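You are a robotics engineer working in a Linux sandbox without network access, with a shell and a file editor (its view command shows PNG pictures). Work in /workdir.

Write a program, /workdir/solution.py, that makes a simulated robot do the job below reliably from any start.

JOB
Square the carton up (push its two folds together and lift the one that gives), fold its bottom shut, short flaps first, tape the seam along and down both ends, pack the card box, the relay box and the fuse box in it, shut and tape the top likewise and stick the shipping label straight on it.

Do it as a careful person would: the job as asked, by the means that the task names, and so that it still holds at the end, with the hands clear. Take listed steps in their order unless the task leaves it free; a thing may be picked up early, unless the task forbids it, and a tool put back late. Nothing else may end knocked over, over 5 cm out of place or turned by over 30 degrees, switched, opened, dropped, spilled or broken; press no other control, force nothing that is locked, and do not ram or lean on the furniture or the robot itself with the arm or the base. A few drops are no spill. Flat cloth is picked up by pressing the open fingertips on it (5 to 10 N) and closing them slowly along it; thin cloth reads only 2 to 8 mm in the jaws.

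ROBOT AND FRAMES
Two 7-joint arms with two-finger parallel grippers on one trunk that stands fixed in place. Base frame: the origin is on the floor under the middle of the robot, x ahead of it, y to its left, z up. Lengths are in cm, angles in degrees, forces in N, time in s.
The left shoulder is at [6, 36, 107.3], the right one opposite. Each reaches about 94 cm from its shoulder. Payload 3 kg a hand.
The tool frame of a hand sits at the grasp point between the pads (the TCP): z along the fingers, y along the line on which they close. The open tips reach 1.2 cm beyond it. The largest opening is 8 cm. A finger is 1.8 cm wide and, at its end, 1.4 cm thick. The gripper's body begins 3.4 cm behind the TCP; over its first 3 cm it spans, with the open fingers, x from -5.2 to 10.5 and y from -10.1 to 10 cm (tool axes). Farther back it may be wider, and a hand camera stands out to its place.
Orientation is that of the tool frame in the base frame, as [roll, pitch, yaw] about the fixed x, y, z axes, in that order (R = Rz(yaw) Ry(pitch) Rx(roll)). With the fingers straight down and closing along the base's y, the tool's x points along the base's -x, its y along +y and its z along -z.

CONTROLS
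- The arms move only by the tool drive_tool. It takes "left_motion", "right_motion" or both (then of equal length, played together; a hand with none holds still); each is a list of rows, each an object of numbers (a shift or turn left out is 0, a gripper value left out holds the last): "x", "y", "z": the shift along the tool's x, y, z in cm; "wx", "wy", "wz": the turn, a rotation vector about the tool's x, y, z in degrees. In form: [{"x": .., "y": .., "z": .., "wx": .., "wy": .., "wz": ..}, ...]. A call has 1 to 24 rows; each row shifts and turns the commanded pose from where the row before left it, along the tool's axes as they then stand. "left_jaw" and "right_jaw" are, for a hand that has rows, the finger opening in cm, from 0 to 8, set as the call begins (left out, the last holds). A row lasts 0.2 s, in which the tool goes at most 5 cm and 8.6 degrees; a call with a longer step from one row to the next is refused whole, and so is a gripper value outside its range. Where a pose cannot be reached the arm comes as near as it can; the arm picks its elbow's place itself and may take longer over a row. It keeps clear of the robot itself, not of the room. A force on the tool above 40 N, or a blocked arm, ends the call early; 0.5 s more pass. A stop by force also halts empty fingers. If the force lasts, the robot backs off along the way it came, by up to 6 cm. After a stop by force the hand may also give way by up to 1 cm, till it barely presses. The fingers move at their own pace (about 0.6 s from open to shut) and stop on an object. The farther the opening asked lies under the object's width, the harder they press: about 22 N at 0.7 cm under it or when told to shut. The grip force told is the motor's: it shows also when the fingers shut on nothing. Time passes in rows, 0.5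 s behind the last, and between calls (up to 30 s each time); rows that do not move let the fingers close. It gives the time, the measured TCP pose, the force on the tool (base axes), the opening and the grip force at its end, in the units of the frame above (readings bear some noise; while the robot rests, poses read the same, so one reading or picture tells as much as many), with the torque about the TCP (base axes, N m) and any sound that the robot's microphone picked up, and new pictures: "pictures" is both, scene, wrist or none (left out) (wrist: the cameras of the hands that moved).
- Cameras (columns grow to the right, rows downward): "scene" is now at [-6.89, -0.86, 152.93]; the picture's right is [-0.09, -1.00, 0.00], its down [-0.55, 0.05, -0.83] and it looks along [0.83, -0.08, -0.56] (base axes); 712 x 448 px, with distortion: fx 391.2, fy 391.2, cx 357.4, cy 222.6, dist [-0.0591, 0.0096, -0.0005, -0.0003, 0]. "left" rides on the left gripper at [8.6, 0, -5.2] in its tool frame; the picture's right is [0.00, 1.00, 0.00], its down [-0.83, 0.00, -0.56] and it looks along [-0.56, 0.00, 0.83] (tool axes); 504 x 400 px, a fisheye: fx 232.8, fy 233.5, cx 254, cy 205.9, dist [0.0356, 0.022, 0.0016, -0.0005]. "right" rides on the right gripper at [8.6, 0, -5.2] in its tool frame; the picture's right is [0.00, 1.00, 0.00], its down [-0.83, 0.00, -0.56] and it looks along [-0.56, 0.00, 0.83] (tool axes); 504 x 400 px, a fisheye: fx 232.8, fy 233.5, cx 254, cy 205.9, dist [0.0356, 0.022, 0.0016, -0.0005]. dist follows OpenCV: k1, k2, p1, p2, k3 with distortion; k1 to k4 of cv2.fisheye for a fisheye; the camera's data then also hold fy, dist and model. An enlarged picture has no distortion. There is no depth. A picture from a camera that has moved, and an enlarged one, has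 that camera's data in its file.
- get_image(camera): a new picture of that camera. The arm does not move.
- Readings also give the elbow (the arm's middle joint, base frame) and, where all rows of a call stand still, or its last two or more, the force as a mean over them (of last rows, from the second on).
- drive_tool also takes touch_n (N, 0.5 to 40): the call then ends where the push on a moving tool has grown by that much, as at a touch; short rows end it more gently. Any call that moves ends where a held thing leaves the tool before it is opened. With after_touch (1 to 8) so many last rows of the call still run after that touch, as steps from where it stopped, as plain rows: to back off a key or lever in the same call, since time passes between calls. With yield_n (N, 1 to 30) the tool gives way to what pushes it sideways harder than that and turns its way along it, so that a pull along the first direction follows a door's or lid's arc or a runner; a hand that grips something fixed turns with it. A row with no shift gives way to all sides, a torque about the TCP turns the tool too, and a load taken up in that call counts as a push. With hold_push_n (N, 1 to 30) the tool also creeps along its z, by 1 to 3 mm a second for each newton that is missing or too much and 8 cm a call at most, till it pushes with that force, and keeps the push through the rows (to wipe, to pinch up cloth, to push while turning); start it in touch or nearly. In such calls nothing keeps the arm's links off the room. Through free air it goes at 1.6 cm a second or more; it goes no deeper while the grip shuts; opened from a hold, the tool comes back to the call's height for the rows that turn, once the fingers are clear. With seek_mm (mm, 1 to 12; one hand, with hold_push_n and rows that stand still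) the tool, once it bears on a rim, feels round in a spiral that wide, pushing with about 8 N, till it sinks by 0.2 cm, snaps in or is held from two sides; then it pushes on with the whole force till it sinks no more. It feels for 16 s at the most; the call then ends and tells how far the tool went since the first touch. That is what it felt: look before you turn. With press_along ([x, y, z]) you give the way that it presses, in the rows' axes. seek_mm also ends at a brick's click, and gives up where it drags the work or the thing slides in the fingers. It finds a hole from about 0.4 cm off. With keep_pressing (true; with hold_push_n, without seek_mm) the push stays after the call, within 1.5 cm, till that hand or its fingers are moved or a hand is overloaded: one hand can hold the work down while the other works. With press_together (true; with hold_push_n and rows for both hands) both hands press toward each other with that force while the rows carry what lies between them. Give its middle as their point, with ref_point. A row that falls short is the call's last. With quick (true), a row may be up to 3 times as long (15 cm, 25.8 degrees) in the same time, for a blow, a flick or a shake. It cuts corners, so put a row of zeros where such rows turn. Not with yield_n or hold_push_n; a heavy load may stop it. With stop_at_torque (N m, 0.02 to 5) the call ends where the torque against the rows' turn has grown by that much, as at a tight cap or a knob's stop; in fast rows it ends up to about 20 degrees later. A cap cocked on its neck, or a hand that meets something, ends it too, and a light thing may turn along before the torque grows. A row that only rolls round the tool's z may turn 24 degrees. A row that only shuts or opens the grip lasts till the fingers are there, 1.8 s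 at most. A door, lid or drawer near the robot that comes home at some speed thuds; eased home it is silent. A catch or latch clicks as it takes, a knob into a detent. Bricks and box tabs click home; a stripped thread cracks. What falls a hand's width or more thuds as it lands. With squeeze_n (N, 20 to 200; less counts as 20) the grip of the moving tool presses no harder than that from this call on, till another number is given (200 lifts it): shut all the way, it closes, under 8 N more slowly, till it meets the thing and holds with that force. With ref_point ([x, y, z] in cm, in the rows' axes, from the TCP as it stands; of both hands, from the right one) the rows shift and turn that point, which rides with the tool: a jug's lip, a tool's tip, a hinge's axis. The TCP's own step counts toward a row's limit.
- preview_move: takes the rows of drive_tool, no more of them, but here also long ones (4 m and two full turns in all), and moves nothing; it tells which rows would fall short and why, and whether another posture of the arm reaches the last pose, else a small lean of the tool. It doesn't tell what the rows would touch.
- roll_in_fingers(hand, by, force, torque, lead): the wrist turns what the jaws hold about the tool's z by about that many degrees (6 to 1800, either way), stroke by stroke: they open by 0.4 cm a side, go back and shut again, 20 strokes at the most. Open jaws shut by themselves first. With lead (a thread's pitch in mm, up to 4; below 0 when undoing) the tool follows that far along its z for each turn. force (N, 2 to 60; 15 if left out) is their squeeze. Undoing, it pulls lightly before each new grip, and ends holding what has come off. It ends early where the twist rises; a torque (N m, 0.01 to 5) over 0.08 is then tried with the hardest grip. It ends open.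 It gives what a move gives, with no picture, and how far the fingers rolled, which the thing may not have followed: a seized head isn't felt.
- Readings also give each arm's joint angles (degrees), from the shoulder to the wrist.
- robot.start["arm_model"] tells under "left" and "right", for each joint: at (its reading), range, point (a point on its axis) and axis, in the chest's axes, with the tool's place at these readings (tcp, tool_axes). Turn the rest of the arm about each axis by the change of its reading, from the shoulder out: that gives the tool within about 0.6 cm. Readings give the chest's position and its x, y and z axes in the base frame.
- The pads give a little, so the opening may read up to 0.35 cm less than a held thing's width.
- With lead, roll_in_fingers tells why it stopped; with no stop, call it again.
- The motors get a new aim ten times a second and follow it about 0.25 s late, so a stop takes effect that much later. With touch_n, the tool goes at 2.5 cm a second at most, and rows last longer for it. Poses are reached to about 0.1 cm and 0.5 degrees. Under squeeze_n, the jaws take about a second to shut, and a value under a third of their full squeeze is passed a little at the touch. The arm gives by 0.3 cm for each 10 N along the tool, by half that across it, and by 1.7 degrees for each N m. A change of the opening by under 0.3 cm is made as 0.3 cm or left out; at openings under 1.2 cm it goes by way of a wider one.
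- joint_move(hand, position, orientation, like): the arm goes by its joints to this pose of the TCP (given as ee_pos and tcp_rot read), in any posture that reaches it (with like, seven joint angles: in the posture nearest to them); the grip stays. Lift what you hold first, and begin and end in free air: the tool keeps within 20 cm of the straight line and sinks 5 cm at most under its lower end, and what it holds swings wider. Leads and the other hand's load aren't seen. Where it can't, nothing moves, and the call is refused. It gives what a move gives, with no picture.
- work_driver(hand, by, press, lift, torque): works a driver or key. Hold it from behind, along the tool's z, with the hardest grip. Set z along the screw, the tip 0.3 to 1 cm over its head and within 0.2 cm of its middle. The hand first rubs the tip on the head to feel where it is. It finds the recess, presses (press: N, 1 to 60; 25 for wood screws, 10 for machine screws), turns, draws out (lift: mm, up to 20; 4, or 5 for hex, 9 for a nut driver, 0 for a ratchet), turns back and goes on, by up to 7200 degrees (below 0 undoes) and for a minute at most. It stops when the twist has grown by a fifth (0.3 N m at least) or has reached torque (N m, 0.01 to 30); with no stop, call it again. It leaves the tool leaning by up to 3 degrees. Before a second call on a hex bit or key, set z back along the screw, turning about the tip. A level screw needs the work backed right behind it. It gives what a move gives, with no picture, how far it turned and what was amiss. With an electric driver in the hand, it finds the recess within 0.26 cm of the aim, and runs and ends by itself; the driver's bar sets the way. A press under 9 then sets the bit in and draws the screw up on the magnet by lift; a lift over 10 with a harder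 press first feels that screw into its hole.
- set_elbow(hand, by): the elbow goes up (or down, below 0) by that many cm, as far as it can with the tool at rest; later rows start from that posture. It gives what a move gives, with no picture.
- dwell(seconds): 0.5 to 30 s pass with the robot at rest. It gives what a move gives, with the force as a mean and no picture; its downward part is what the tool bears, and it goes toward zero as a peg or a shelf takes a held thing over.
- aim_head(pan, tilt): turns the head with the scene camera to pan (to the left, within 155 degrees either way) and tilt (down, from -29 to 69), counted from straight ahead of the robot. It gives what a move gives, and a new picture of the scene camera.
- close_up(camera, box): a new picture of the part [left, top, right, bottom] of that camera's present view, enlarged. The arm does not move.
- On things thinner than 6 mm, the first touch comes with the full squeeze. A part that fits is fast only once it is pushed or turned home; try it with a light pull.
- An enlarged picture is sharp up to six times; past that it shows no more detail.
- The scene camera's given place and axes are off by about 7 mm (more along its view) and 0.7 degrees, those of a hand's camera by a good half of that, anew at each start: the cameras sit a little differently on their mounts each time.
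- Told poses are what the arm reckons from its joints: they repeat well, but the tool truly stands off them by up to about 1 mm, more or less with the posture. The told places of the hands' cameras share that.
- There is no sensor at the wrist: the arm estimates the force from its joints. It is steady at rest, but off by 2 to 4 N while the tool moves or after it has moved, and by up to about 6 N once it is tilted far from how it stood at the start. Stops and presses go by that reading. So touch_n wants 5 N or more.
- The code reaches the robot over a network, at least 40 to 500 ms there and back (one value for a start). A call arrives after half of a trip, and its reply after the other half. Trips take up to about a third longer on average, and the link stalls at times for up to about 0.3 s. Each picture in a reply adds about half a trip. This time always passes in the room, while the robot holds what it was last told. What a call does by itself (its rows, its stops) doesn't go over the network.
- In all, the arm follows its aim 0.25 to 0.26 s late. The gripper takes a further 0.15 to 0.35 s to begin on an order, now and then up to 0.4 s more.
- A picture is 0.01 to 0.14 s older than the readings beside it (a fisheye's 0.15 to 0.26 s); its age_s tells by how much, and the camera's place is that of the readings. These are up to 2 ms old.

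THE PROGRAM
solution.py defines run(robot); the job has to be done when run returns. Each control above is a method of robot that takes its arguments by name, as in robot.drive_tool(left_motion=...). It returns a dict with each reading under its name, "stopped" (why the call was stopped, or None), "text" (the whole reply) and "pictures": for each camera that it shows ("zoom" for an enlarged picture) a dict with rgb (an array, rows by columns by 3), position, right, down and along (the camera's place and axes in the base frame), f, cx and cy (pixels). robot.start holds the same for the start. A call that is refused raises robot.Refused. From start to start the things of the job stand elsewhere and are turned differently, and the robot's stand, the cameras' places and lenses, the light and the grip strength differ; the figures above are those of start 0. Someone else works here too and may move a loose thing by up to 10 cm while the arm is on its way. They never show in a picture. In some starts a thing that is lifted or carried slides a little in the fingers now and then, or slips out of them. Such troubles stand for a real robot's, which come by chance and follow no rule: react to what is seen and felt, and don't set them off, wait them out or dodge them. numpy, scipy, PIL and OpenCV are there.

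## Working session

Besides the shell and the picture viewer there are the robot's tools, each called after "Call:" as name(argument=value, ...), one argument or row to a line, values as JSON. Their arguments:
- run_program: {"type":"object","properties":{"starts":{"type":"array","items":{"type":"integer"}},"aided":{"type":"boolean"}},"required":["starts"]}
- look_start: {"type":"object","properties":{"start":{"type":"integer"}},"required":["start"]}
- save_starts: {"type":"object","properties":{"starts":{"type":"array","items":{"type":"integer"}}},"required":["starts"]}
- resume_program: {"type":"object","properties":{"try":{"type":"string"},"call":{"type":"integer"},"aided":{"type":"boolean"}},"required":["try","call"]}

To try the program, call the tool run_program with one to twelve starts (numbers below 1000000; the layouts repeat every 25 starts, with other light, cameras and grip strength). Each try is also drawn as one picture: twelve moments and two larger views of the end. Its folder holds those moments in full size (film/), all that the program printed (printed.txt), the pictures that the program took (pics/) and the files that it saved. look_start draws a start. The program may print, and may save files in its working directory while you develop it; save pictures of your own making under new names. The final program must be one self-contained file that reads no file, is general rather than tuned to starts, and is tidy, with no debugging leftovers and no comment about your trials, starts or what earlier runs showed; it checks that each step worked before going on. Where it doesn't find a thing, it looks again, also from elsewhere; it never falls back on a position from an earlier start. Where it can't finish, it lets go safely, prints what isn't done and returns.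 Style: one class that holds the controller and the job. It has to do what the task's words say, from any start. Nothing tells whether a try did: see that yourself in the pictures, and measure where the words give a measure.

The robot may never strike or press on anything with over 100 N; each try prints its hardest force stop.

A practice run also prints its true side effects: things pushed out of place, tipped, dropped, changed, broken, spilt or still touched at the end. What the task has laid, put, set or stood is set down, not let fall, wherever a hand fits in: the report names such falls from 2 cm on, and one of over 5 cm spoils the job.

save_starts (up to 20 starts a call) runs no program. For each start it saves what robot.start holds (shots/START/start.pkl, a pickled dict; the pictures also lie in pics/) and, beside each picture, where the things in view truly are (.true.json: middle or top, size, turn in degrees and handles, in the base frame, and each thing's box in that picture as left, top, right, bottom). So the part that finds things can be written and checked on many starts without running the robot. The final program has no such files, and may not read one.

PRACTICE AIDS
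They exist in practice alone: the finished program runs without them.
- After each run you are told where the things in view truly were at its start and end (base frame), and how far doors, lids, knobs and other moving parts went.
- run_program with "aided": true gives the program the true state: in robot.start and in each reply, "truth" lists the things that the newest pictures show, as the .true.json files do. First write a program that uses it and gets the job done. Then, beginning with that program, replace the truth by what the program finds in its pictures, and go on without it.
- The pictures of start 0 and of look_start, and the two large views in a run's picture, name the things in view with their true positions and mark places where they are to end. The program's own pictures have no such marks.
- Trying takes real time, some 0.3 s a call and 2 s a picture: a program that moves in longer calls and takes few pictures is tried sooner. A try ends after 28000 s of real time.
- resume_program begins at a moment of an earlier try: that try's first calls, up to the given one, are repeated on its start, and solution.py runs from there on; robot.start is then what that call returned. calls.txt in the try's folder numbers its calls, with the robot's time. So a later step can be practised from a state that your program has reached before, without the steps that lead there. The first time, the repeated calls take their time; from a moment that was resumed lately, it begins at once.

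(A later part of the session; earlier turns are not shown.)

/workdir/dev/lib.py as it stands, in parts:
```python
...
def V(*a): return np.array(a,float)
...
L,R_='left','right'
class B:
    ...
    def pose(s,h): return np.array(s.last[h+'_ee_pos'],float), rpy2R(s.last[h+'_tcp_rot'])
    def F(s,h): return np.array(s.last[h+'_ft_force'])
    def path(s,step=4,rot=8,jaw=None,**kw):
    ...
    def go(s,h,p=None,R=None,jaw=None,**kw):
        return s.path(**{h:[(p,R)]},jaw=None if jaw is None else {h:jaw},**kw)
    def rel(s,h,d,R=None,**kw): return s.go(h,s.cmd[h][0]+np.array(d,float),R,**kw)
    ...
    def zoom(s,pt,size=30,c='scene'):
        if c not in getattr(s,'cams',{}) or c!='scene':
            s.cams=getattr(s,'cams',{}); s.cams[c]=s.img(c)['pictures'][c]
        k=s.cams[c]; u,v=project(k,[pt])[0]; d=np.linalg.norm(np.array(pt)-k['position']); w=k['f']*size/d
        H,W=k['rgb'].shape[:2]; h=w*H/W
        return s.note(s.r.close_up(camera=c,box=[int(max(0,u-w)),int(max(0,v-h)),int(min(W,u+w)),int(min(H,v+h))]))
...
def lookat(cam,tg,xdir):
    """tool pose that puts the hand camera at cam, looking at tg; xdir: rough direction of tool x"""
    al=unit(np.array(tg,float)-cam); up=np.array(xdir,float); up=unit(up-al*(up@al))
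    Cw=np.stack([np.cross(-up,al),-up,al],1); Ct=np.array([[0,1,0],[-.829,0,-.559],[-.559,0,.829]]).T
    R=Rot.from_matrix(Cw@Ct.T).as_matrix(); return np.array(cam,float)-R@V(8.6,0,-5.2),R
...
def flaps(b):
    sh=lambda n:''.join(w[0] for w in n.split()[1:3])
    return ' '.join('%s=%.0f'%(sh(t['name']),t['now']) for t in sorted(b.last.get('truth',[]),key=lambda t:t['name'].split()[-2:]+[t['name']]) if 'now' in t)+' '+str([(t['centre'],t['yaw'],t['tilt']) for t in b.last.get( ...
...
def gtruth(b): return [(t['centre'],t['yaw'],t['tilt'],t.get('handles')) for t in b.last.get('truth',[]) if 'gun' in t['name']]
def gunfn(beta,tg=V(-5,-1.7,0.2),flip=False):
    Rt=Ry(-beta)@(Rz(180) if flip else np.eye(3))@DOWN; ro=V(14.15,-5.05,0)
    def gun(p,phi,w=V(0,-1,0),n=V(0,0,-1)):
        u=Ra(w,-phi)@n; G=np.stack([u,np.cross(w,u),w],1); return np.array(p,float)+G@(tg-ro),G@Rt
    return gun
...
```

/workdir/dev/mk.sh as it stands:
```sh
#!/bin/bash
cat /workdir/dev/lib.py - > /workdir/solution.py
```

```bash
cd /workdir; cat dev/sheet.py dev/ana.py dev/kin.py dev/lay.py; ls shots/10 shots/10/pics; cat shots/10/pics/*scene.true.json | head -150
```

```text
import sys,cv2,glob,numpy as np,os
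# sheet.py RUN cols width name...   (names: prefixes in pics/ or film/)
run=sys.argv[1]; 
if run=='last': run=max(glob.glob('/workdir/runs/*'),key=os.path.getmtime)
else: run=glob.glob(f'/workdir/runs/{run}*')[0]
cols=int(sys.argv[2]); w=int(sys.argv[3]); fs=[]
for n in sys.argv[4:]:
    if n.startswith('f'): fs+=sorted(glob.glob(f'{run}/film/{n[1:]}*.png'))
    else: fs+=[f for f in sorted(glob.glob(f'{run}/pics/{n}*.png')) if not os.path.basename(f).startswith('000') or n.startswith('000')]
ims=[]
for f in fs:
    m=cv2.imread(f); s=w/m.shape[1]; m=cv2.resize(m,None,fx=s,fy=s,interpolation=cv2.INTER_AREA if s<1 else cv2.INTER_CUBIC)
    cv2.putText(m,os.path.basename(f)[:-4],(3,14),0,0.5,(0,255,255),1); ims.append(m)
rows=[]
for i in range(0,len(ims),cols):
    h=max(m.shape[0] for m in ims[i:i+cols]); r=np.zeros((h,w*cols,3),np.uint8)
    for j,m in enumerate(ims[i:i+cols]): r[:m.shape[0],j*w:j*w+m.shape[1]]=m[:,:w]
    rows.append(r)
cv2.imwrite('/workdir/pics/s.png',np.vstack(rows)); print(run,len(ims))
import sys; sys.path.insert(0,'/workdir/dev')
from lib import *
import json,glob,os
def runp(r):
    return max(glob.glob('/workdir/runs/*'),key=os.path.getmtime) if r=='last' else glob.glob(f'/workdir/runs/{r}*')[0]
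def load(r,n):
    f=sorted(glob.glob(f'{runp(r)}/pics/{n}*.png'))[0]; k=json.load(open(f[:-4]+'.json'))
    k={a:(np.array(b) if isinstance(b,list) else b) for a,b in k.items()}; k['rgb']=cv2.imread(f)[...,::-1].copy(); return k
def ortho(k,o,ex,ey,xr,yr,res):
    xs=np.arange(xr[0],xr[1],res); ys=np.arange(yr[1],yr[0],-res); X,Y=np.meshgrid(xs,ys)
    P=np.array(o)+X[...,None]*ex+Y[...,None]*ey; uv=project(k,P.reshape(-1,3)).reshape(*X.shape,2).astype(np.float32)
    return cv2.remap(k['rgb'],uv[...,0],uv[...,1],cv2.INTER_CUBIC)
def grid(m,xr,yr,res,st=1):
    m=m.copy(); o=m.copy()
    for x in range(math.ceil(xr[0]),int(xr[1])+1):
        if x%st==0: c=int(round((x-xr[0])/res)); cv2.line(o,(c,0),(c,m.shape[0]),(0,255,255),1); cv2.putText(m,str(x),(c+1,10),0,.35,(255,255,0),1)
    for y in range(math.ceil(yr[0]),int(yr[1])+1):
        if y%st==0: c=int(round((yr[1]-y)/res)); cv2.line(o,(0,c),(m.shape[1],c),(0,255,255),1); cv2.putText(m,str(y),(1,c-1),0,.35,(255,255,0),1)
    return cv2.addWeighted(m,.75,o,.25,0)
def save(m,n='s'): cv2.imwrite(f'/workdir/pics/{n}.png',np.ascontiguousarray(m[...,::-1]))
def ray(k,uv):
    uv=np.array(uv,float).reshape(-1,1,2); K=np.array([[k['f'],0,k['cx']],[0,k.get('fy',k['f']),k['cy']],[0,0,1]])
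    if k.get('model')=='fisheye': n=cv2.fisheye.undistortPoints(uv,K,np.array(k['dist'],float))
    else: n=cv2.undistortPoints(uv,K,None if k.get('dist') is None else np.array(k['dist'],float))
    n=n.reshape(-1,2); return n[:,:1]*k['right']+n[:,1:]*k['down']+k['along']
def onz(k,uv,z):
    d=ray(k,uv); return k['position']+d*((z-k['position'][2])/d[:,2:])
import sys; sys.path.insert(0,'/workdir/dev')
from lib import *
import pickle
AM=pickle.load(open('/workdir/shots/0/start.pkl','rb'))['arm_model']; CH=V(0,0,107.3)
def rv(a,t):
    K=np.array([[0,-a[2],a[1]],[a[2],0,-a[0]],[-a[1],a[0],0]]); return np.eye(3)+math.sin(t)*K+(1-math.cos(t))*K@K
def fk(h,q):
    m=AM[h]; R=np.eye(3); t=np.zeros(3); pts=[];ax=[]
    for i in range(7):
        a=unit(m['axis'][i]); p=np.array(m['point'][i]); pts.append(R@p+t+CH); ax.append(R@a)
        Q=rv(a,math.radians(q[i]-m['at'][i])); t=t+R@(p-Q@p); R=R@Q
    return R@np.array(m['tcp'])+t+CH, R@np.array(m['tool_axes']).T, np.array(pts), np.array(ax)
def ik(h,p,R,q0=None,it=150,null=.15):
    m=AM[h]; lo,hi=np.array(m['range']).T; q=np.array(m['at'] if q0 is None else q0,float); mid=(lo+hi)/2
    for k in range(it):
        pp,RR,pts,ax=fk(h,q); e=np.r_[p-pp,20*Rot.from_matrix(R@RR.T).as_rotvec()]
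        J=np.vstack([np.cross(ax,pp-pts).T,20*ax.T]); Jp=J.T@np.linalg.inv(J@J.T+4*np.eye(6))
        s=(q-mid)/((hi-lo)/2); g=-s**7*(null if k<it-30 else 0)
        dq=np.degrees(Jp@e+(np.eye(7)-np.linalg.pinv(J)@J)@g); dq*=min(1,8/max(1e-9,abs(dq).max())); q=np.clip(q+dq,lo,hi)
        if abs(dq).max()<.01 and np.linalg.norm(e)<.02: break
    pp,RR,pts,ax=fk(h,q); return q,np.linalg.norm(p-pp),ang(R,RR),pts
def show(h,ways,q=None,n=6,tag=''):
    q=np.array(AM[h]['at'] if q is None else q,float)
    for p,R in ways:
        p0,R0=fk(h,q)[:2]; r=Rot.from_matrix(R0.T@R).as_rotvec()
        for j in range(1,n+1): q,e,a,pts=ik(h,p0+(np.array(p)-p0)*j/n,R0@Rot.from_rotvec(r*j/n).as_matrix(),q,it=60 if j<n else 150)
        print(tag,h[0],np.round(p,0),'q',np.round(q).astype(int),'err %.1f %.0f'%(e,a),'elb',np.round(pts[3]).astype(int),'wr',np.round(pts[4]).astype(int))
    return q
import sys; sys.path.insert(0,'/workdir/dev')
from lib import *
import json,glob
def truth(s):
    T={}
    for f in sorted(glob.glob(f'/workdir/shots/{s}/pics/*.true.json')):
        d=json.load(open(f))
        for t in (d if isinstance(d,list) else d.get('things',d)): T[t['name']]=t
    return T
def rect(c,sz,yaw):
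    R=Rz(yaw)[:2,:2]; return np.array([V(*c[:2])+R@V(a*sz[0]/2,b*sz[1]/2) for a,b in((1,1),(1,-1),(-1,-1),(-1,1))])
if __name__=='__main__':
    ims=[]
    for s in range(25):
        T=truth(s); m=np.full((150,290,3),255,np.uint8); px=lambda P:np.int32(np.stack([(50-P[...,1])*2.2,(112-P[...,0])*2.2],-1))
        cv2.line(m,tuple(px(V(54.5,50))),tuple(px(V(54.5,-90))),(200,200,200)); cv2.line(m,tuple(px(V(45,0))),tuple(px(V(110,0))),(200,200,200))
        ci=T.get('carton inside'); yaw=ci['yaw']; ex=Rz(yaw)@V(1,0,0); ey=Rz(yaw)@V(0,1,0); c=V(*ci['top'])+4.5*ey
        cv2.polylines(m,[px(rect(c+8.5*ex,(41,27.4),yaw))],1,(30,90,160),1)
        lf=c-12*ex
        for n,col in (('card box',(0,0,0)),('relay box',(200,100,0)),('fuse box',(0,190,220)),('label feeder',(120,120,120)),('shipping label',(0,200,0)),('red tape gun',(0,0,255))):
            if n in T: cv2.polylines(m,[px(rect(T[n]['centre'],T[n]['size'],T[n]['yaw']))],1,col,1)
        cv2.putText(m,'%d d=%.0f'%(s,np.hypot(lf[0]-6,lf[1]-36)),(2,12),0,.45,(0,0,0),1); m[-1]=0; m[:,-1]=0; ims.append(m)
    cv2.imwrite('/workdir/pics/s.png',np.vstack([np.hstack(ims[i*5:i*5+5]) for i in range(5)]))
shots/10:
pics
start.pkl

shots/10/pics:
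000_left.json
000_left.png
000_left.true.json
000_right.json
000_right.png
000_right.true.json
000_scene.json
000_scene.png
000_scene.true.json
{"time_s": 0.0, "things": [{"name": "carton", "centre": [73.8, -13.5, 74.2], "size": [24.0, 10.1, 0.4], "yaw": -90.0, "tilt": 0, "foot_top_z": [74.0, 74.3]}, {"name": "card box", "centre": [68.3, 5.0, 75.8], "size": [15.0, 5.4, 3.6], "yaw": 4.0, "tilt": 0, "foot_top_z": [74.0, 77.6], "box": [359, 214, 377, 254]}, {"name": "carton inside", "top": [69.3, -13.5, 82.8], "size": [22.8, 15.8], "yaw": -90.0}, {"name": "relay box", "centre": [65.6, 23.7, 75.4], "size": [10.5, 4.8, 2.8], "yaw": 89.0, "tilt": 0, "foot_top_z": [74.0, 76.8], "box": [291, 227, 327, 246]}, {"name": "fuse box", "centre": [79.4, 20.5, 75.6], "size": [8.5, 4.2, 3.2], "yaw": 2.0, "tilt": 0, "foot_top_z": [74.0, 77.2], "box": [318, 197, 334, 220]}, {"name": "shipping label", "centre": [86.8, 11.0, 81.5], "size": [7.6, 11.4, 0.0], "yaw": -90.0, "tilt": 0, "foot_top_z": [81.4, 81.6], "box": [347, 174, 367, 195]}, {"name": "carton back bottom flap", "centre": [64.4, -30.5, 75.2], "handles": [[60.9, -34.4, 75.2]], "moves": "turns", "axis": [0.0, -1.0, 0.0], "pivot": [68.7, -30.5, 75.2], "now": 0.0, "shut_open": [90.0, 0.0], "box": [442, 238, 523, 265]}, {"name": "carton right bottom flap", "centre": [64.8, -34.0, 74.5], "handles": [[61.3, -31.3, 74.4]], "moves": "turns", "axis": [0.0, 1.0, -0.03], "pivot": [69.1, -34.0, 74.5], "now": -0.0, "shut_open": [90.0, 0.0], "box": [467, 260, 509, 264]}, {"name": "carton back wall", "centre": [73.8, -30.5, 75.2], "moves": "turns", "axis": [-1.0, 0.0, 0.0], "pivot": [73.8, -42.5, 75.0], "now": 178.0, "shut_open": [90.0, 0.0], "box": [438, 216, 517, 244]}, {"name": "carton front bottom flap", "centre": [64.4, -13.5, 74.2], "handles":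 [[60.9, -9.6, 74.2]], "moves": "turns", "axis": [0.0, 1.0, 0.0], "pivot": [68.7, -13.5, 74.2], "now": 0.0, "shut_open": [90.0, 0.0], "box": [388, 240, 466, 263]}, {"name": "carton left bottom flap", "centre": [64.8, -10.0, 74.9], "handles": [[61.3, -12.7, 75.0]], "moves": "turns", "axis": [0.0, -1.0, 0.03], "pivot": [69.1, -10.0, 74.9], "now": 0.0, "shut_open": [90.0, 0.0], "box": [388, 235, 443, 258]}, {"name": "carton left wall", "centre": [73.8, -10.0, 74.9], "moves": "turns", "axis": [-1.0, 0.0, 0.0], "pivot": [73.8, -18.5, 75.0], "now": 2.0, "shut_open": [90.0, 0.0], "box": [388, 216, 441, 237]}, {"name": "carton back top flap", "centre": [83.2, -30.5, 75.2], "handles": [[86.7, -30.5, 75.2]], "moves": "turns", "axis": [0.0, 1.0, 0.0], "pivot": [78.9, -30.5, 75.2], "now": 0.0, "shut_open": [90.0, 0.0], "box": [437, 201, 508, 221]}, {"name": "carton front top flap", "centre": [83.2, -13.5, 74.2], "handles": [[86.7, -13.5, 74.2]], "moves": "turns", "axis": [0.0, -1.0, 0.0], "pivot": [78.9, -13.5, 74.2], "now": 0.0, "shut_open": [90.0, 0.0]}, {"name": "carton left top flap", "centre": [82.8, -10.0, 74.9], "handles": [[86.3, -10.0, 74.9]], "moves": "turns", "axis": [0.0, 1.0, -0.03], "pivot": [78.5, -10.0, 74.9], "now": 0.0, "shut_open": [90.0, 0.0], "box": [390, 200, 438, 217]}, {"name": "red tape gun", "centre": [75.7, -55.6, 76.9], "size": [30.7, 12.5, 5.8], "yaw": 10.0, "tilt": 0, "foot_top_z": [74.0, 79.8], "handles": [[66.8, -58.9, 76.9]], "box": [526, 191, 589, 265]}]}
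```

View /workdir/start0/pics/000_scene.png

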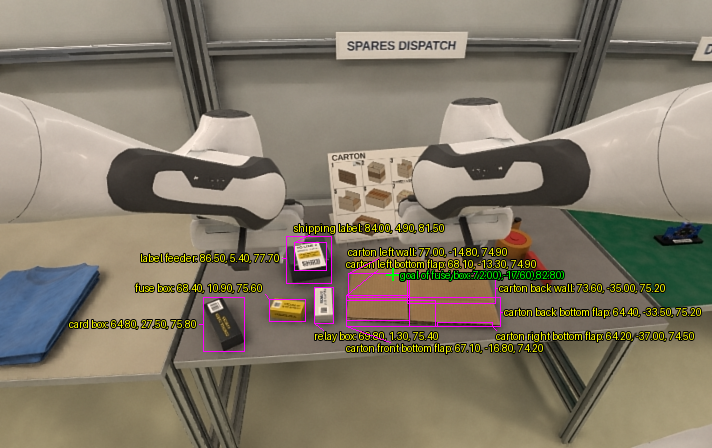

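```bash
cd /workdir; python3 dev/lay.py; for r in 008 011 012 019 020 021 022 023 024; do echo "== $r"; awk '/^def run/{p=1} p' runs/${r}_start10/solution.py; tail -1 runs/${r}_start10/calls.txt | cut -c1-100; done
```

```text
== 008
def run(robot):
    b=B(robot); b.v=False
    b.head(-12,42)
    Rg=Rz(4)@DOWN
    b.path(left=[([68.3,5,90],Rg),([68.3,5,76.4],Rg)],right=[([72,-45,90],Rz(90)@DOWN)],jaw={L:8,R_:5})
    b.grip(L,5); b.path(left=[([68.3,5,85],Rg),([68,35,85],Rg),([68,35,76.5],Rg)]); b.grip(L,8); b.rel(L,[0,0,10]); 
    X=72
    b.path(left=[edgepose(0,84,0,1,X)],jaw={L:5})
    print('n',robot._n)
    for tl,zl,tr,zr,who in ((8,74.3,8,75.05,R_),(0,74.1,0,74.1,L)):
        print('CONFIG',tl,tr)
        b.path(left=[edgepose(0,76,tl,1,X),edgepose(0,zl,tl,1,X),edgepose(-1.5,zl,tl,1,X)],right=[edgepose(-44,76,tr,-1,X),edgepose(-44,zr,tr,-1,X),edgepose(-42.7,zr,tr,-1,X)],step=1.5)
        for i in range(14):
            f=-b.F(R_)[1]
            print(b.pose(L)[0],b.pose(R_)[0],b.F(L),b.F(R_),walls(b))
            if f>27 or b.last['stopped']: break
            b.rel(R_,[0,.25,0],step=.3,pictures='wrist')
        for dz in (.2,.3,.5,1,1):
            b.rel(who,[0,0.03*(1 if who==R_ else -1),dz],step=.3,pictures='wrist'); print(dz,b.pose(L)[0],b.pose(R_)[0],b.F(L),b.F(R_),walls(b))
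            if b.last['stopped']: break
        b.rel(who,[0,0,-3],step=.5)
        b.path(left=[edgepose(0,zl,tl,1,X),edgepose(0,78,tl,1,X)],right=[edgepose(-44,zr,tr,-1,X),edgepose(-44,78,tr,-1,X)],step=1)
48 68.9 s drive_tool
== 011
def run(robot):
    b=B(robot); b.v=False; X=72
    print(walls(b),b.pose(R_)[0])
    def rp(th,dn):
        t=math.radians(th); return edgepose(-25.5-17*math.cos(t)-.35*math.sin(t),74.35+17*math.sin(t)-.35*math.cos(t)-dn,8,-1,X)
    b.cmd[L]=edgepose(-1.5,74.3,8,1,X); b.cmd[R_]=(b.cmd[R_][0]+V(0,1.1,0),b.cmd[R_][1])
    def show(s): print(s,b.pose(L)[0],b.pose(R_)[0],b.F(L),b.F(R_),walls(b))
    th0=14
    for th,dn,tl in ((22,0,8),(30,.2,8),(45,.6,8),(60,1,15),(75,1,28),(90,1,28),(105,1,28),(120,1,28)):
        b.path(right=[rp((th+th0)/2,dn),rp(th,dn)],left=[edgepose(-1.5,74.3+.015*tl,tl,1,X)],step=1.5,pictures='both'); show(th); th0=th
    for th in (105,90,75,60):
        b.path(right=[rp(th,1)],step=1.5,pictures='both'); show(th)
    b.note(robot.dwell(seconds=10)); b.img('right'); show('dwell')
41 73.2 s get_image
== 012
def run(robot):
    b=B(robot); b.v=False; X=72
    def show(s): print(s,b.pose(L)[0],b.pose(R_)[0],b.F(L),b.F(R_),flaps(b))
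    show('start')
    b.path(right=[(b.cmd[R_][0]+V(0,-2,5),None),(b.cmd[R_][0]+V(0,-12,12),None)],step=1.5,pictures='both'); show('up')
    b.rel(L,[0,4,1],pictures='both'); show('left off')
    for i in range(3):
        b.note(robot.dwell(seconds=10)); b.img('right'); show('dwell')
43 94.3 s get_image
== 019
def run(robot):
    b=B(robot); b.v=False
    b.path(left=[([66,8,84],None),([60,12,98],DOWN)],right=[([70,-30,104],None),([66,-42,100],DOWN)],jaw={L:7,R_:7})
    c=V(73.2,-19.9,85.2); yw=7
    both=lambda c,rho,half,yaw:dict(left=[sq(L,c,rho,half,yaw)],right=[sq(R_,c,rho,half,yaw)])
    b.path(**both(c+V(0,0,10),-90,17,yw)); b.path(**both(c,-90,16,yw),pictures='scene'); print(flaps(b))
    for half in (13,12.3,12,11.7):
        b.path(**both(c,-90,half,yw),step=.6,pictures='scene'); print(half,b.F(L),b.F(R_),flaps(b))
    b.path(**both(c+V(0,0,3),-90,11.7,yw),step=1,pictures='scene'); print(flaps(b))
    c=V(62,-14,96)
    b.path(**both(c,-90,11.7,0),step=2,pictures='scene'); print(flaps(b))
    b.path(**both(c,0,11.7,0),rot=6,pictures='scene'); print(flaps(b))
    print(b.pose(L)[0],b.pose(R_)[0])
54 94.5 s drive_tool
== 020
def run(robot):
    b=B(robot); b.v=False
    both=lambda c,rho,half,yaw=0:dict(left=[sq(L,c,rho,half,yaw)],right=[sq(R_,c,rho,half,yaw)])
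    b.cmd={L:sq(L,V(62,-14,96),0,11.7),R_:sq(R_,V(62,-14,96),0,11.7)}
    b.path(**both(V(68.6,-14,91),0,11.7),step=2); b.path(**both(V(68.6,-14,89.45),0,11.7),step=.4,pictures='scene'); print(b.F(L),b.F(R_),flaps(b))
    b.path(**both(V(68.6,-14,89.45),0,14),step=.5,pictures='scene'); print(flaps(b))
    for t in b.last['truth']:
        if 'bottom' in t['name']: print(t['name'],t['pivot'],t['axis'])
    T=b.T; pv={L:V(*T['carton left bottom flap']['pivot']),R_:V(*T['carton right bottom flap']['pivot'])}
    def fork(h,a,z):
        s=1 if h==L else -1
        return pv[h]+V(0,s*(5.3-a),z+1.15),DOWN
    b.path(**both(V(66,-14,100),0,22)); b.path(left=[fork(L,-5,14)],right=[fork(R_,-5,14)],jaw={L:8,R_:8})
    def f(*az,pic='scene'):
        b.path(left=[fork(L,*p) for p in az],right=[fork(R_,*p) for p in az],step=1,pictures=pic); print(az[-1],b.F(L),b.F(R_),flaps(b))
    f((-3,6.5)); f((2,6)); f((3,3.5)); f((3,.4)); f((3,7.5),(-2,10)); f((-2,7),(2,6),(3,3.5),(3,-1.5)); f((3,7.5)); f((3,-3.2)); f((3,7.5))
    b.note(robot.dwell(seconds=10)); b.img(); print(flaps(b))
70 140.2 s get_image
== 021
def run(robot):
    b=B(robot); b.v=False
    pv={L:V(57.3,-14,92.7),R_:V(74.5,-14,92.7)}; RR={L:Rz(-90)@DOWN,R_:Rz(90)@DOWN}
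    def fork(h,a,z):
        s=-1 if h==L else 1
        return pv[h]+V(s*(5.3-a),0,z+1.15),RR[h]
    b.path(left=[(V(58,5,108),None),(V(49,0,108),RR[L]),fork(L,-3,14)],right=[(V(72,-33,108),None),(V(80,-28,108),RR[R_]),fork(R_,-3,14)],jaw={L:8,R_:8})
    def f(*az,pic='scene'):
        b.path(left=[fork(L,*p) for p in az],right=[fork(R_,*p) for p in az],step=1,pictures=pic); print(az[-1],b.F(L),b.F(R_),b.pose(L)[0]-b.cmd[L][0],b.pose(R_)[0]-b.cmd[R_][0],flaps(b))
    f((-2,6.5)); f((2,6)); f((3,3.5)); f((3,.4)); f((3,-.2)); f((3,7.5))
    f((3,-.2)); b.note(robot.dwell(seconds=30)); print(b.F(L),b.F(R_));  b.note(robot.dwell(seconds=30)); print(b.F(L),b.F(R_)); f((3,7.5))
    b.note(robot.dwell(seconds=10)); b.img(); print(flaps(b))
83 231.2 s get_image
== 022
def run(robot):
    b=B(robot); b.v=False
    pv={L:V(66,-1.8,92.3),R_:V(65.8,-26.2,92.3)}
    def fork(h,a,z,w=8):
        s=1 if h==L else -1
        return pv[h]+V(0,s*(1.3+w/2-a),z+1.15),DOWN
    def f(*az,pic='scene',**kw):
        b.path(left=[fork(L,*p) for p in az],right=[fork(R_,*p) for p in az],step=1,pictures=pic,**kw); print(az[-1],b.F(L),b.F(R_),flaps(b)[:50])
    f((3,3),(3.3,-1)); b.note(robot.dwell(seconds=30)); print(b.F(L),b.F(R_)); f((3,5))
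    f((3,3),(3.3,-1)); b.note(robot.dwell(seconds=30));b.note(robot.dwell(seconds=30)); print(b.F(L),b.F(R_)); f((3,5))
    b.note(robot.dwell(seconds=20)); b.img(); print(flaps(b)[:50])
    f((3.3,0),(3.3,-3.6)); f((2.8,-3.6)); f((2.3,-3.6)); f((2,-3.6)); f((3.3,-3.6),(3.3,5))
84 272.0 s drive_tool
== 023
def run(robot):
    b=B(robot); b.v=False
    C=V(65.85,-14.05,0)
    R0=Rz(90)@DOWN
    b.path(left=[(V(62,12,108),None)],right=[(V(68,-28,110),None),(V(74.4,-14,108),R0),(V(74.4,-14,100),R0)],jaw={R_:4})
    b.grip(R_,0)
    b.path(right=[(C+Rz(-a)@V(8.55,0,100),Rz(-a)@R0) for a in range(5,91,5)],pictures='scene'); print(flaps(b))
    b.grip(R_,5); b.rel(R_,[0,0,6],pictures='scene'); print(flaps(b))
    T=b.T; pv={L:V(*T['carton front bottom flap']['pivot']),R_:V(*T['carton back bottom flap']['pivot'])}; print(pv)
    if pv[L][1]<pv[R_][1]: pv={L:pv[R_],R_:pv[L]}
    def bp(h,th,r,t=35,lift=.2):
        s=1 if h==L else -1; R=Rx(-s*t)@Rz(-s*90)@DOWN; a=math.radians(th)
        p=pv[h]+V(0,-s*(r*math.sin(a)-lift*math.cos(a)),r*math.cos(a)+lift*math.sin(a))
        return p-R@V(-.9 if th<90-t else .9,0,1.15),R
    def f(*ths,r=5.5):
        b.path(left=[bp(L,t,r) for t in ths],right=[bp(R_,t,r) for t in ths],step=1.5,pictures='scene'); print(ths[-1],b.F(L),b.F(R_),flaps(b))
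    b.path(left=[(V(66,8,108),bp(L,0,5)[1])],right=[(V(66,-36,108),bp(R_,0,5)[1])],jaw={L:6,R_:6})
    f(-40); f(-10,10,25); f(40,54); f(65,80,90); f(95); f(80,65,50,35,20)
96 298.8 s drive_tool
== 024
def run(robot):
    b=B(robot); b.v=False
    beta=15
    Rt=Ry(-beta)@DOWN; tg=V(-5,-1.7,0.2)
    G0=Rz(10); c=V(75.7,-55.6,76.9); gp=c+G0@tg; gun=gunfn(22)
    RL=Ry(-35)@DOWN; hp=lambda z:(V(59,-14.1,z)-RL@V(.9,0,1.15),RL)
    b.path(right=[(V(66,-36,108),None),(V(68,-45,104),DOWN),(gp+V(0,0,12),G0@Rt),(gp+V(0,0,3),G0@Rt)],left=[(V(64,5,108),None),(V(58,-5,108),DOWN),hp(104)],jaw={R_:4.5,L:7})
    b.go(R_,gp,step=1.5); b.grip(R_,0); b.rel(R_,[0,0,0])
    b.rel(R_,[0,0,3],step=1); b.rel(R_,[0,5,22],step=3)
    b.go(L,*hp(92.6),step=1,pictures='scene'); print(b.F(L),flaps(b))
    b.go(R_,*gun([76,-14.2,99],0),pictures='both'); print(gtruth(b),b.last['right_joint angles'],b.F(R_))
    b.go(R_,*gun([77,-14.2,95],0),step=1); b.zoom([76,-14,95],14)
    for z in (94.3,94.0,93.7): b.go(R_,*gun([77,-14.2,z],0),step=.3); print(z,b.F(R_))
    for x in (74,70,67): b.go(R_,*gun([x,-14.2,93.7],0),step=.7); print(x,b.F(R_)); b.zoom([73,-14,95],14)
    b.go(R_,*gun([67,-14.2,97],0),step=.7); print(b.F(R_)); b.zoom([73,-14,95],14); b.img(L); b.img(R_); print(gtruth(b))
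121 336.9 s get_image
```

View /workdir/pics/s.png

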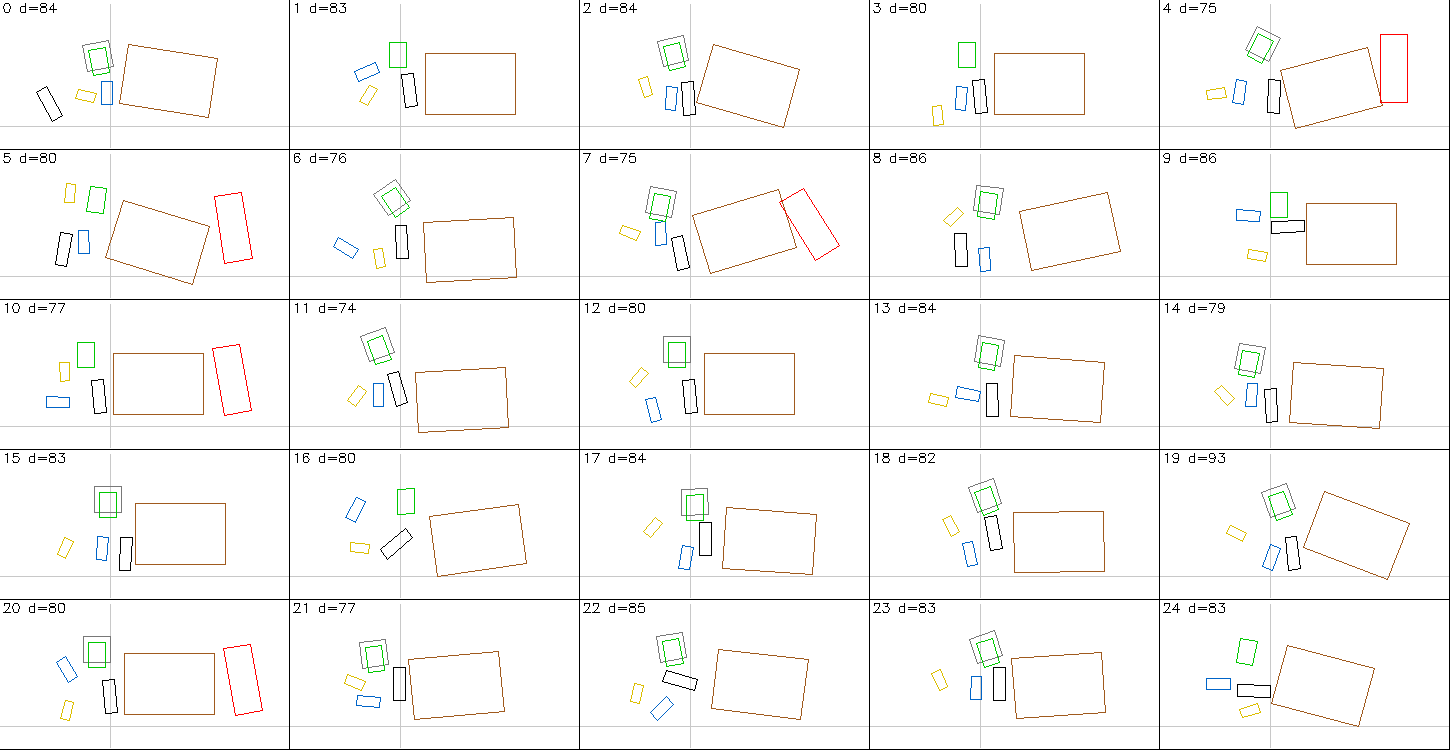

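```bash
cd /workdir; for r in 028 029 030 031 032 033; do echo "== $r"; awk '/^def run/{p=1} p' runs/${r}_start10/solution.py; tail -1 runs/${r}_start10/calls.txt | cut -c1-100; done; cat runs/033_start10/printed.txt | tail -40; python3 dev/sheet.py 032 3 560 f
```

```text
== 028
def run(robot):
    b=B(robot); b.v=False; gun=gunfn(16); Y=-14.1
    RL=Rz(-50)@Ry(-32)@DOWN; hp=lambda z:(V(58.5,Y,z)-RL@V(.9,0,1.15),RL)
    b.go(L,*hp(104),jaw=8); b.go(L,*hp(92.5),step=1,pictures='scene'); print(b.F(L),flaps(b))
    b.go(R_,*gun([76,Y,99],0),pictures='both'); print(gtruth(b),b.F(R_))
    def top(phi,z):
        b.go(R_,*gun([75,Y,96],phi),step=1); b.go(R_,*gun([75,Y,z],phi),step=.4); f=b.F(R_)
        b.go(R_,*gun([68,Y,z],phi),step=.7); f2=b.F(R_); b.go(R_,*gun([68,Y,97],phi),step=.7); print(phi,f,f2,b.F(R_)); b.zoom([72,Y,94],11)
    top(0,93.2); top(25,93.2); print(gtruth(b))
    n=V(-1,0,0); G=lambda x,z,phi=-88:gun([x,Y,z],phi,n=n)
    b.go(R_,*G(78,97)); b.go(R_,*G(81,97)); b.go(R_,*G(81,87),step=2); print(b.F(R_),b.pose(R_)[0]-b.cmd[R_][0])
    for x in (79.8,79.3,78.8): b.go(R_,*G(x,87),step=.3); print(x,b.F(R_),b.F(L))
    b.go(R_,*G(78.8,92.5),step=.7); print(b.F(R_),b.F(L))
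    b.path(right=[G(78.5,93.3),G(77.7,93.6),G(70,93.6)],step=.7); print(b.F(R_),b.F(L)); b.go(R_,*G(70,97),step=.7); print(b.F(R_));b.zoom([72,Y,94],11);  print(gtruth(b))
127 359.3 s close_up
== 029
def run(robot):
    b=B(robot); b.v=False
    b.rel(L,[-3,3,8],step=1,pictures='scene'); print(flaps(b),b.F(R_))
    b.go(L,V(52,16,104)); b.zoom([72,-14,94],10)
    b.go(L,*lookat(V(72,6,104),V(73,-14,93),V(0,0,1)),pictures='both'); b.zoom([73,-14,94],10,L)
    b.go(L,*lookat(V(86,3,101),V(78,-14,91),V(0,0,1)),pictures='both'); b.zoom([78,-14,91],10,L)
137 373.6 s close_up
== 030
def run(robot):
    b=B(robot); b.v=False; gun=gunfn(16); Y=-14.1
    b.go(L,V(55,20,108),DOWN)
    def cut(x,phi=2):
        for d in range(1,12):
            b.snd=''; b.go(R_,*gun([x+d,Y,97],phi),step=1)
            if 'snap' in b.snd: return d
    print('cut',cut(70))
    def trial(phi,z,tilt=0,off=0):
        w=Rx(tilt)@V(0,-1,0); n=Rx(tilt)@V(0,0,-1); G=lambda x,z:gun([x,Y+off,z+2.5*abs(math.sin(math.radians(tilt)))],phi,w,n)
        b.go(R_,*G(72,96.5),step=2); b.go(R_,*G(72,94.8),step=1); f0=b.F(R_); b.snd=''; b.go(R_,*G(72,z),step=.4); f=b.F(R_)-f0
        b.go(R_,*G(69,z),step=.7); f2=b.F(R_)-f0; b.go(R_,*G(66,97),step=1); s=b.snd
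        c=None
        if 'rip' in s: b.go(R_,*gun([66,Y,97],2)); c=(b.snd,cut(66)) if 'snap' not in b.snd else 'early'
        print(phi,z,tilt,off,f,f2,s,c)
    for a in ((0,93.95),(0,93.75),(0,93.55),(0,93.2,6),(0,93.2,0,1.5),(-45,92.8),(-70,92.3)): trial(*a)
    print(gtruth(b))
243 501.6 s drive_tool
== 031
def run(robot):
    b=B(robot); b.v=False; gun=gunfn(16); Y=-14.1
    RL=Rx(-35)@Rz(-90)@DOWN; hp=lambda z:(V(70,-8.3,z)-RL@V(.9,0,1.15),RL)
    b.go(L,V(66,8,106),RL); b.go(L,*hp(96),jaw=6); b.go(L,*hp(92.4),step=1); print(b.F(L))
    G=lambda x,z,lean:gun([x,Y,z],-lean)
    def m(*w,**kw):
        b.snd=''; b.path(right=[G(*a) for a in w],step=1,rot=4,**kw); print(w[-1],b.F(R_),b.F(L),b.pose(R_)[0]-b.cmd[R_][0],b.snd,b.last['right_joint angles'])
    m((69,94.6,5),(69,93.5,5)); m((62,93.4,25)); m((55,93.2,45)); m((54,93.2,50),(53.6,92.9,55),(53.5,92,55)); m((53.5,89,55)); m((53.5,86.5,55))
    for lean in (48,42,36,30,24):
        m((53.5,86.5,lean))
        if 'snap' in b.snd: break
    m((50,86.5,lean)); m((48,100,lean)); b.go(R_,*gun([56,-36,105],0)); b.zoom([54,-14,90],12); print(gtruth(b),flaps(b))
156 405.9 s close_up
== 032
def run(robot):
    b=B(robot); b.v=False; gun=gunfn(16); Y=-14.1
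    RL=Rx(-35)@Rz(-90)@DOWN; hp=lambda z:(V(70,-8.3,z)-RL@V(.9,0,1.15),RL)
    b.go(L,V(62,10,108)); b.jm(L,V(64,8,108),RL,like=[0,30,20,100,-30,50,-70]); b.go(L,*hp(96),jaw=6); b.go(L,*hp(92.4),step=1); print(b.F(L))
    G=lambda x,z,lean:gun([x,Y,z],-lean)
    def m(*w,**kw):
        b.snd=''; b.path(right=[G(*a) for a in w],step=1,rot=4,**kw); print(w[-1],b.F(R_),b.F(L),b.last['right_moment'],b.last['right_grip_width'],b.snd)
    m((69,94.6,5),(69,93.6,5)); m((62,93.6,10)); m((54.5,93.6,15)); m((53.3,94,25),(52.4,93.3,40),(52.3,92,55),(52.3,91.6,60)); m((53.3,91.6,60)); m((53.3,89,60)); m((53.3,86.5,60)); print('n',robot._n)
    for lean in (52,46,40,34,28,22):
        m((53.1,86.5,lean))
        if 'snap' in b.snd: break
    m((51,86.5,lean)); m((48,88,lean)); m((46,95,lean));  m((46,100,lean)); b.go(R_,*gun([56,-36,105],0)); b.zoom([54,-14,90],12); print(gtruth(b),flaps(b))
158 415.0 s close_up
== 033
def run(robot):
    b=B(robot); b.v=False; gun=gunfn(16); Y=-14.1
    b.rel(L,[0,10,8]); b.go(R_,*gun([64,Y,100],0))
    def trial(phi,z,tilt=0,off=0):
        w=Rx(tilt)@V(0,-1,0); n=Rx(tilt)@V(0,0,-1); G=lambda x,z:gun([x,Y+off,z+2.5*abs(math.sin(math.radians(tilt)))],phi,w,n)
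        b.go(R_,*G(65,98),step=2); b.go(R_,*G(65,94.8),step=1); f0=b.F(R_); b.snd=''; b.go(R_,*G(65,z),step=.4); f=b.F(R_)-f0
        b.go(R_,*G(61,z),step=.7); f2=b.F(R_)-f0; b.go(R_,*G(60,97),step=1); b.snd+='UP'
        for zz in (100,103,106,112): b.go(R_,*G(60,zz))
        print(phi,z,tilt,off,f,f2,b.snd,b.last['right_grip_width'])
    for a in ((0,93.5,6),(0,93.5,0,1.5),(0,93.5,0,-2.2),(-60,93.0),(-75,92.8),(-88,92.7)): trial(*a)
    b.img(); print(gtruth(b))
215 498.0 s get_image
0 93.5 6 0 [1.4 1.  9.1] [2.2 0.8 8.5] rip|rip||UP|snap||| 2.2
0 93.5 0 1.5 [ 0.6 -0.6 10.1] [ 2.1 -0.3  9.2] rip|rip||UP|snap||| 2.2
0 93.5 0 -2.2 [ 1.9 -0.2 12.7] [ 2.7 -1.  10.6] |||UP|||| 2.2
-60 93.0 0 0 [-0.7  0.   8.5] [3.2 0.7 5.9] rip|rip||UP|snap||| 2.2
-75 92.8 0 0 [-0.8  0.9  7. ] [2.3 0.6 4.9] rip|rip||UP|snap||| 2.2
-88 92.7 0 0 [0.2 0.7 8.2] [ 2.5 -0.8  6.8] rip|rip||UP|snap||| 2.2
[([46.0, -13.9, 117.6], -1.0, 90, [[36.6, -13.8, 116.3]])]
/workdir/runs/032_start10 12
```

View /workdir/pics/s.png

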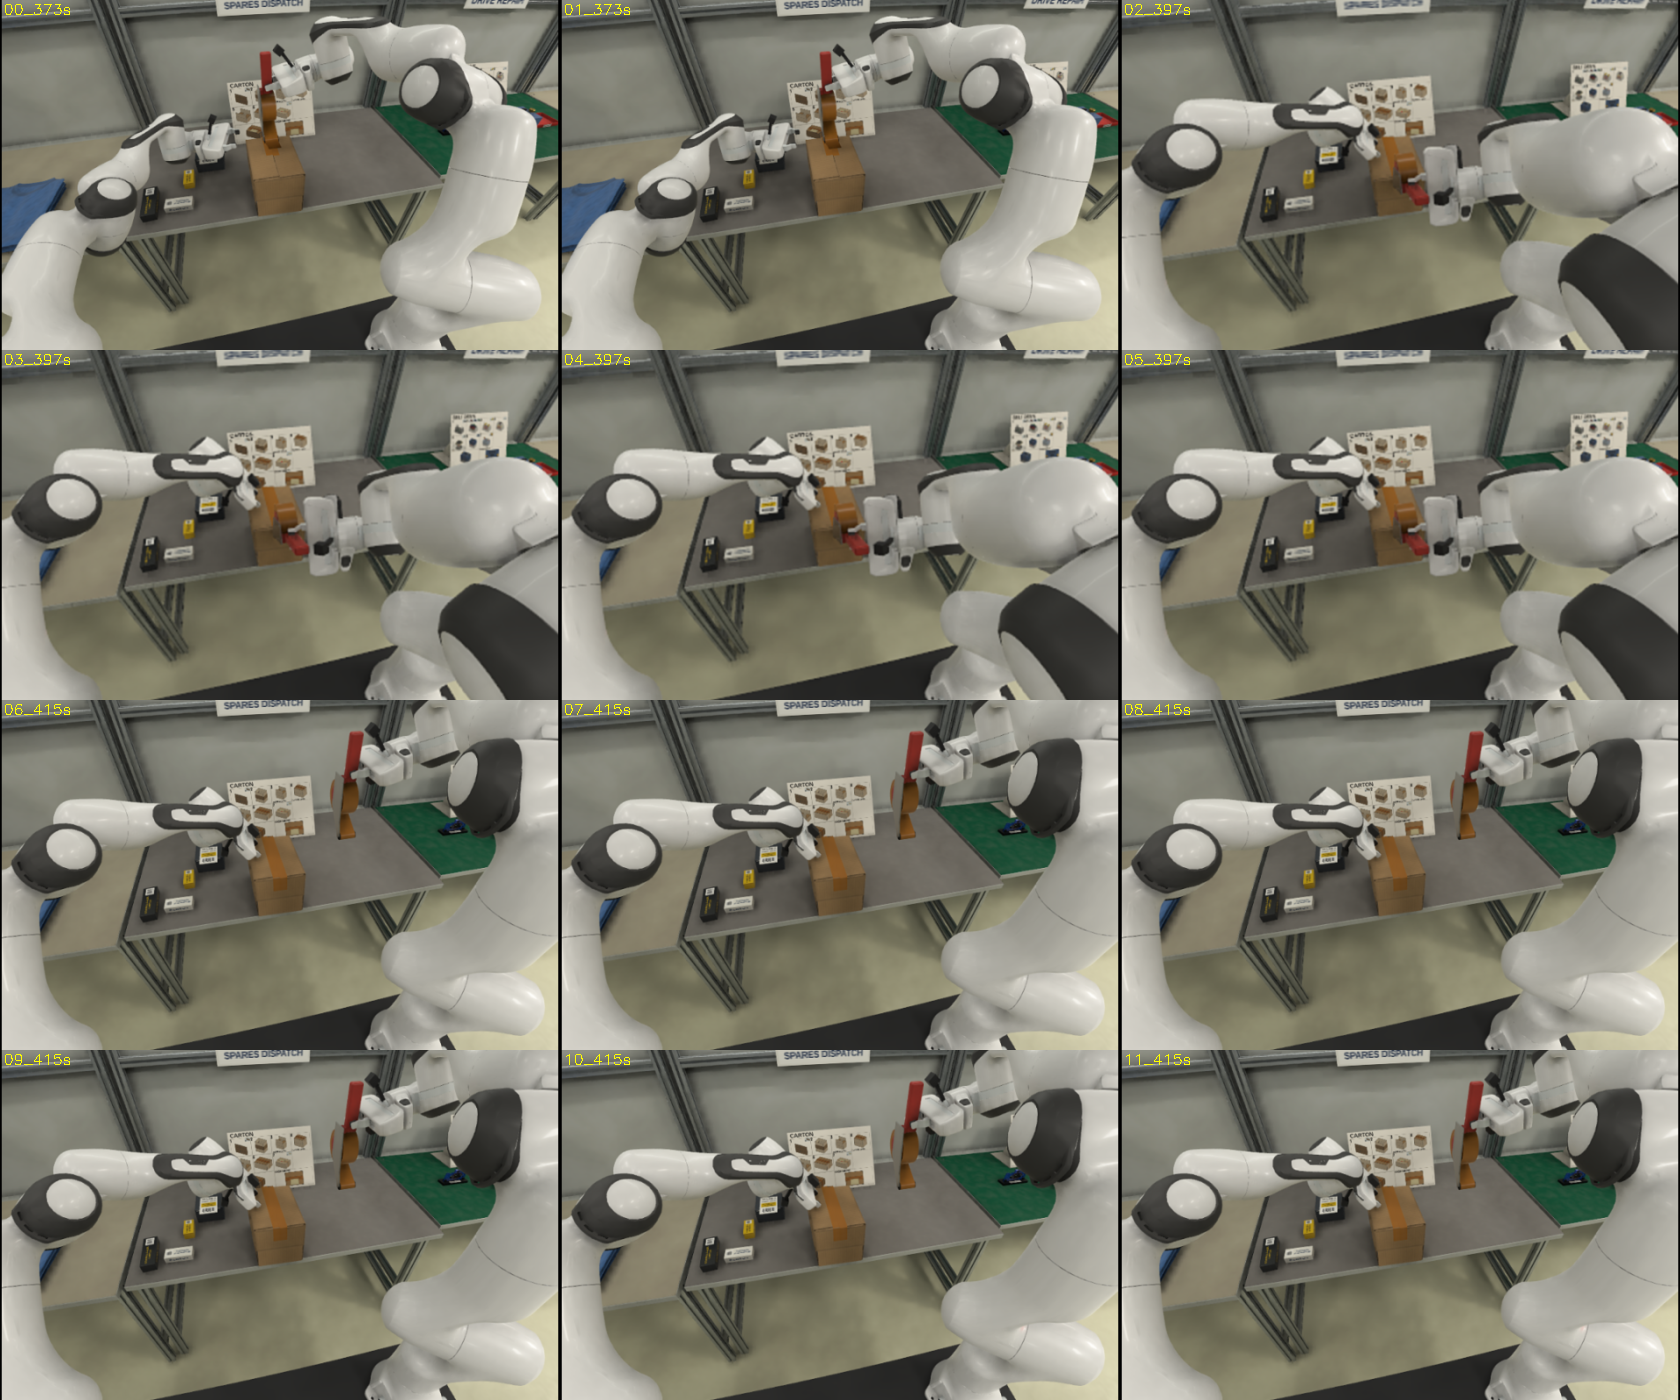

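```bash
cd /workdir
dev/mk.sh <<'E'
def run(robot):
    b=B(robot); b.v=False; gun=gunfn(16); Y=-14.1
    n=V(-1,0,0); G=lambda x,z,phi=-88:gun([x,Y,z],phi,n=n)
    b.go(R_,*G(64,100)); b.go(R_,*G(78,98)); b.go(R_,*G(81,97)); b.go(R_,*G(81,87.5),step=2); f0=b.F(R_); print(f0,b.pose(R_)[0]-b.cmd[R_][0],b.last['right_joint angles'])
    for x in (80,79.5,79,78.6,78.2,77.8,77.4):
        b.snd=''; b.go(R_,*G(x,87.5),step=.3); b.go(R_,*G(x,90.5),step=.7); f=b.F(R_)-f0; m=b.last['right_moment']
        print(x,f,m,b.F(L),b.last['right_grip_width'],b.snd,b.pose(R_)[0]-b.cmd[R_][0])
        if 'rip' in b.snd: break
        b.go(R_,*G(x,87.5),step=.7)
    b.snd=''; b.go(R_,*G(x,92.3),step=.7);b.path(right=[G(79.6,92.6),G(79.6,93.6),G(78.6,94.3),G(77.7,93.6),G(72,93.6)],step=.7); print(b.snd,b.F(R_))
    b.go(R_,*G(71,105)); print(b.snd); b.go(R_,*gun([56,-36,105],0),pictures='scene'); print(gtruth(b),flaps(b))
    b.rel(L,[0,10,8]); b.go(L,*lookat(V(86,3,101),V(78,-14,91),V(0,0,1)),pictures='both'); b.zoom([78,-14,91],10,L)
E
```

```text
(no output)
```

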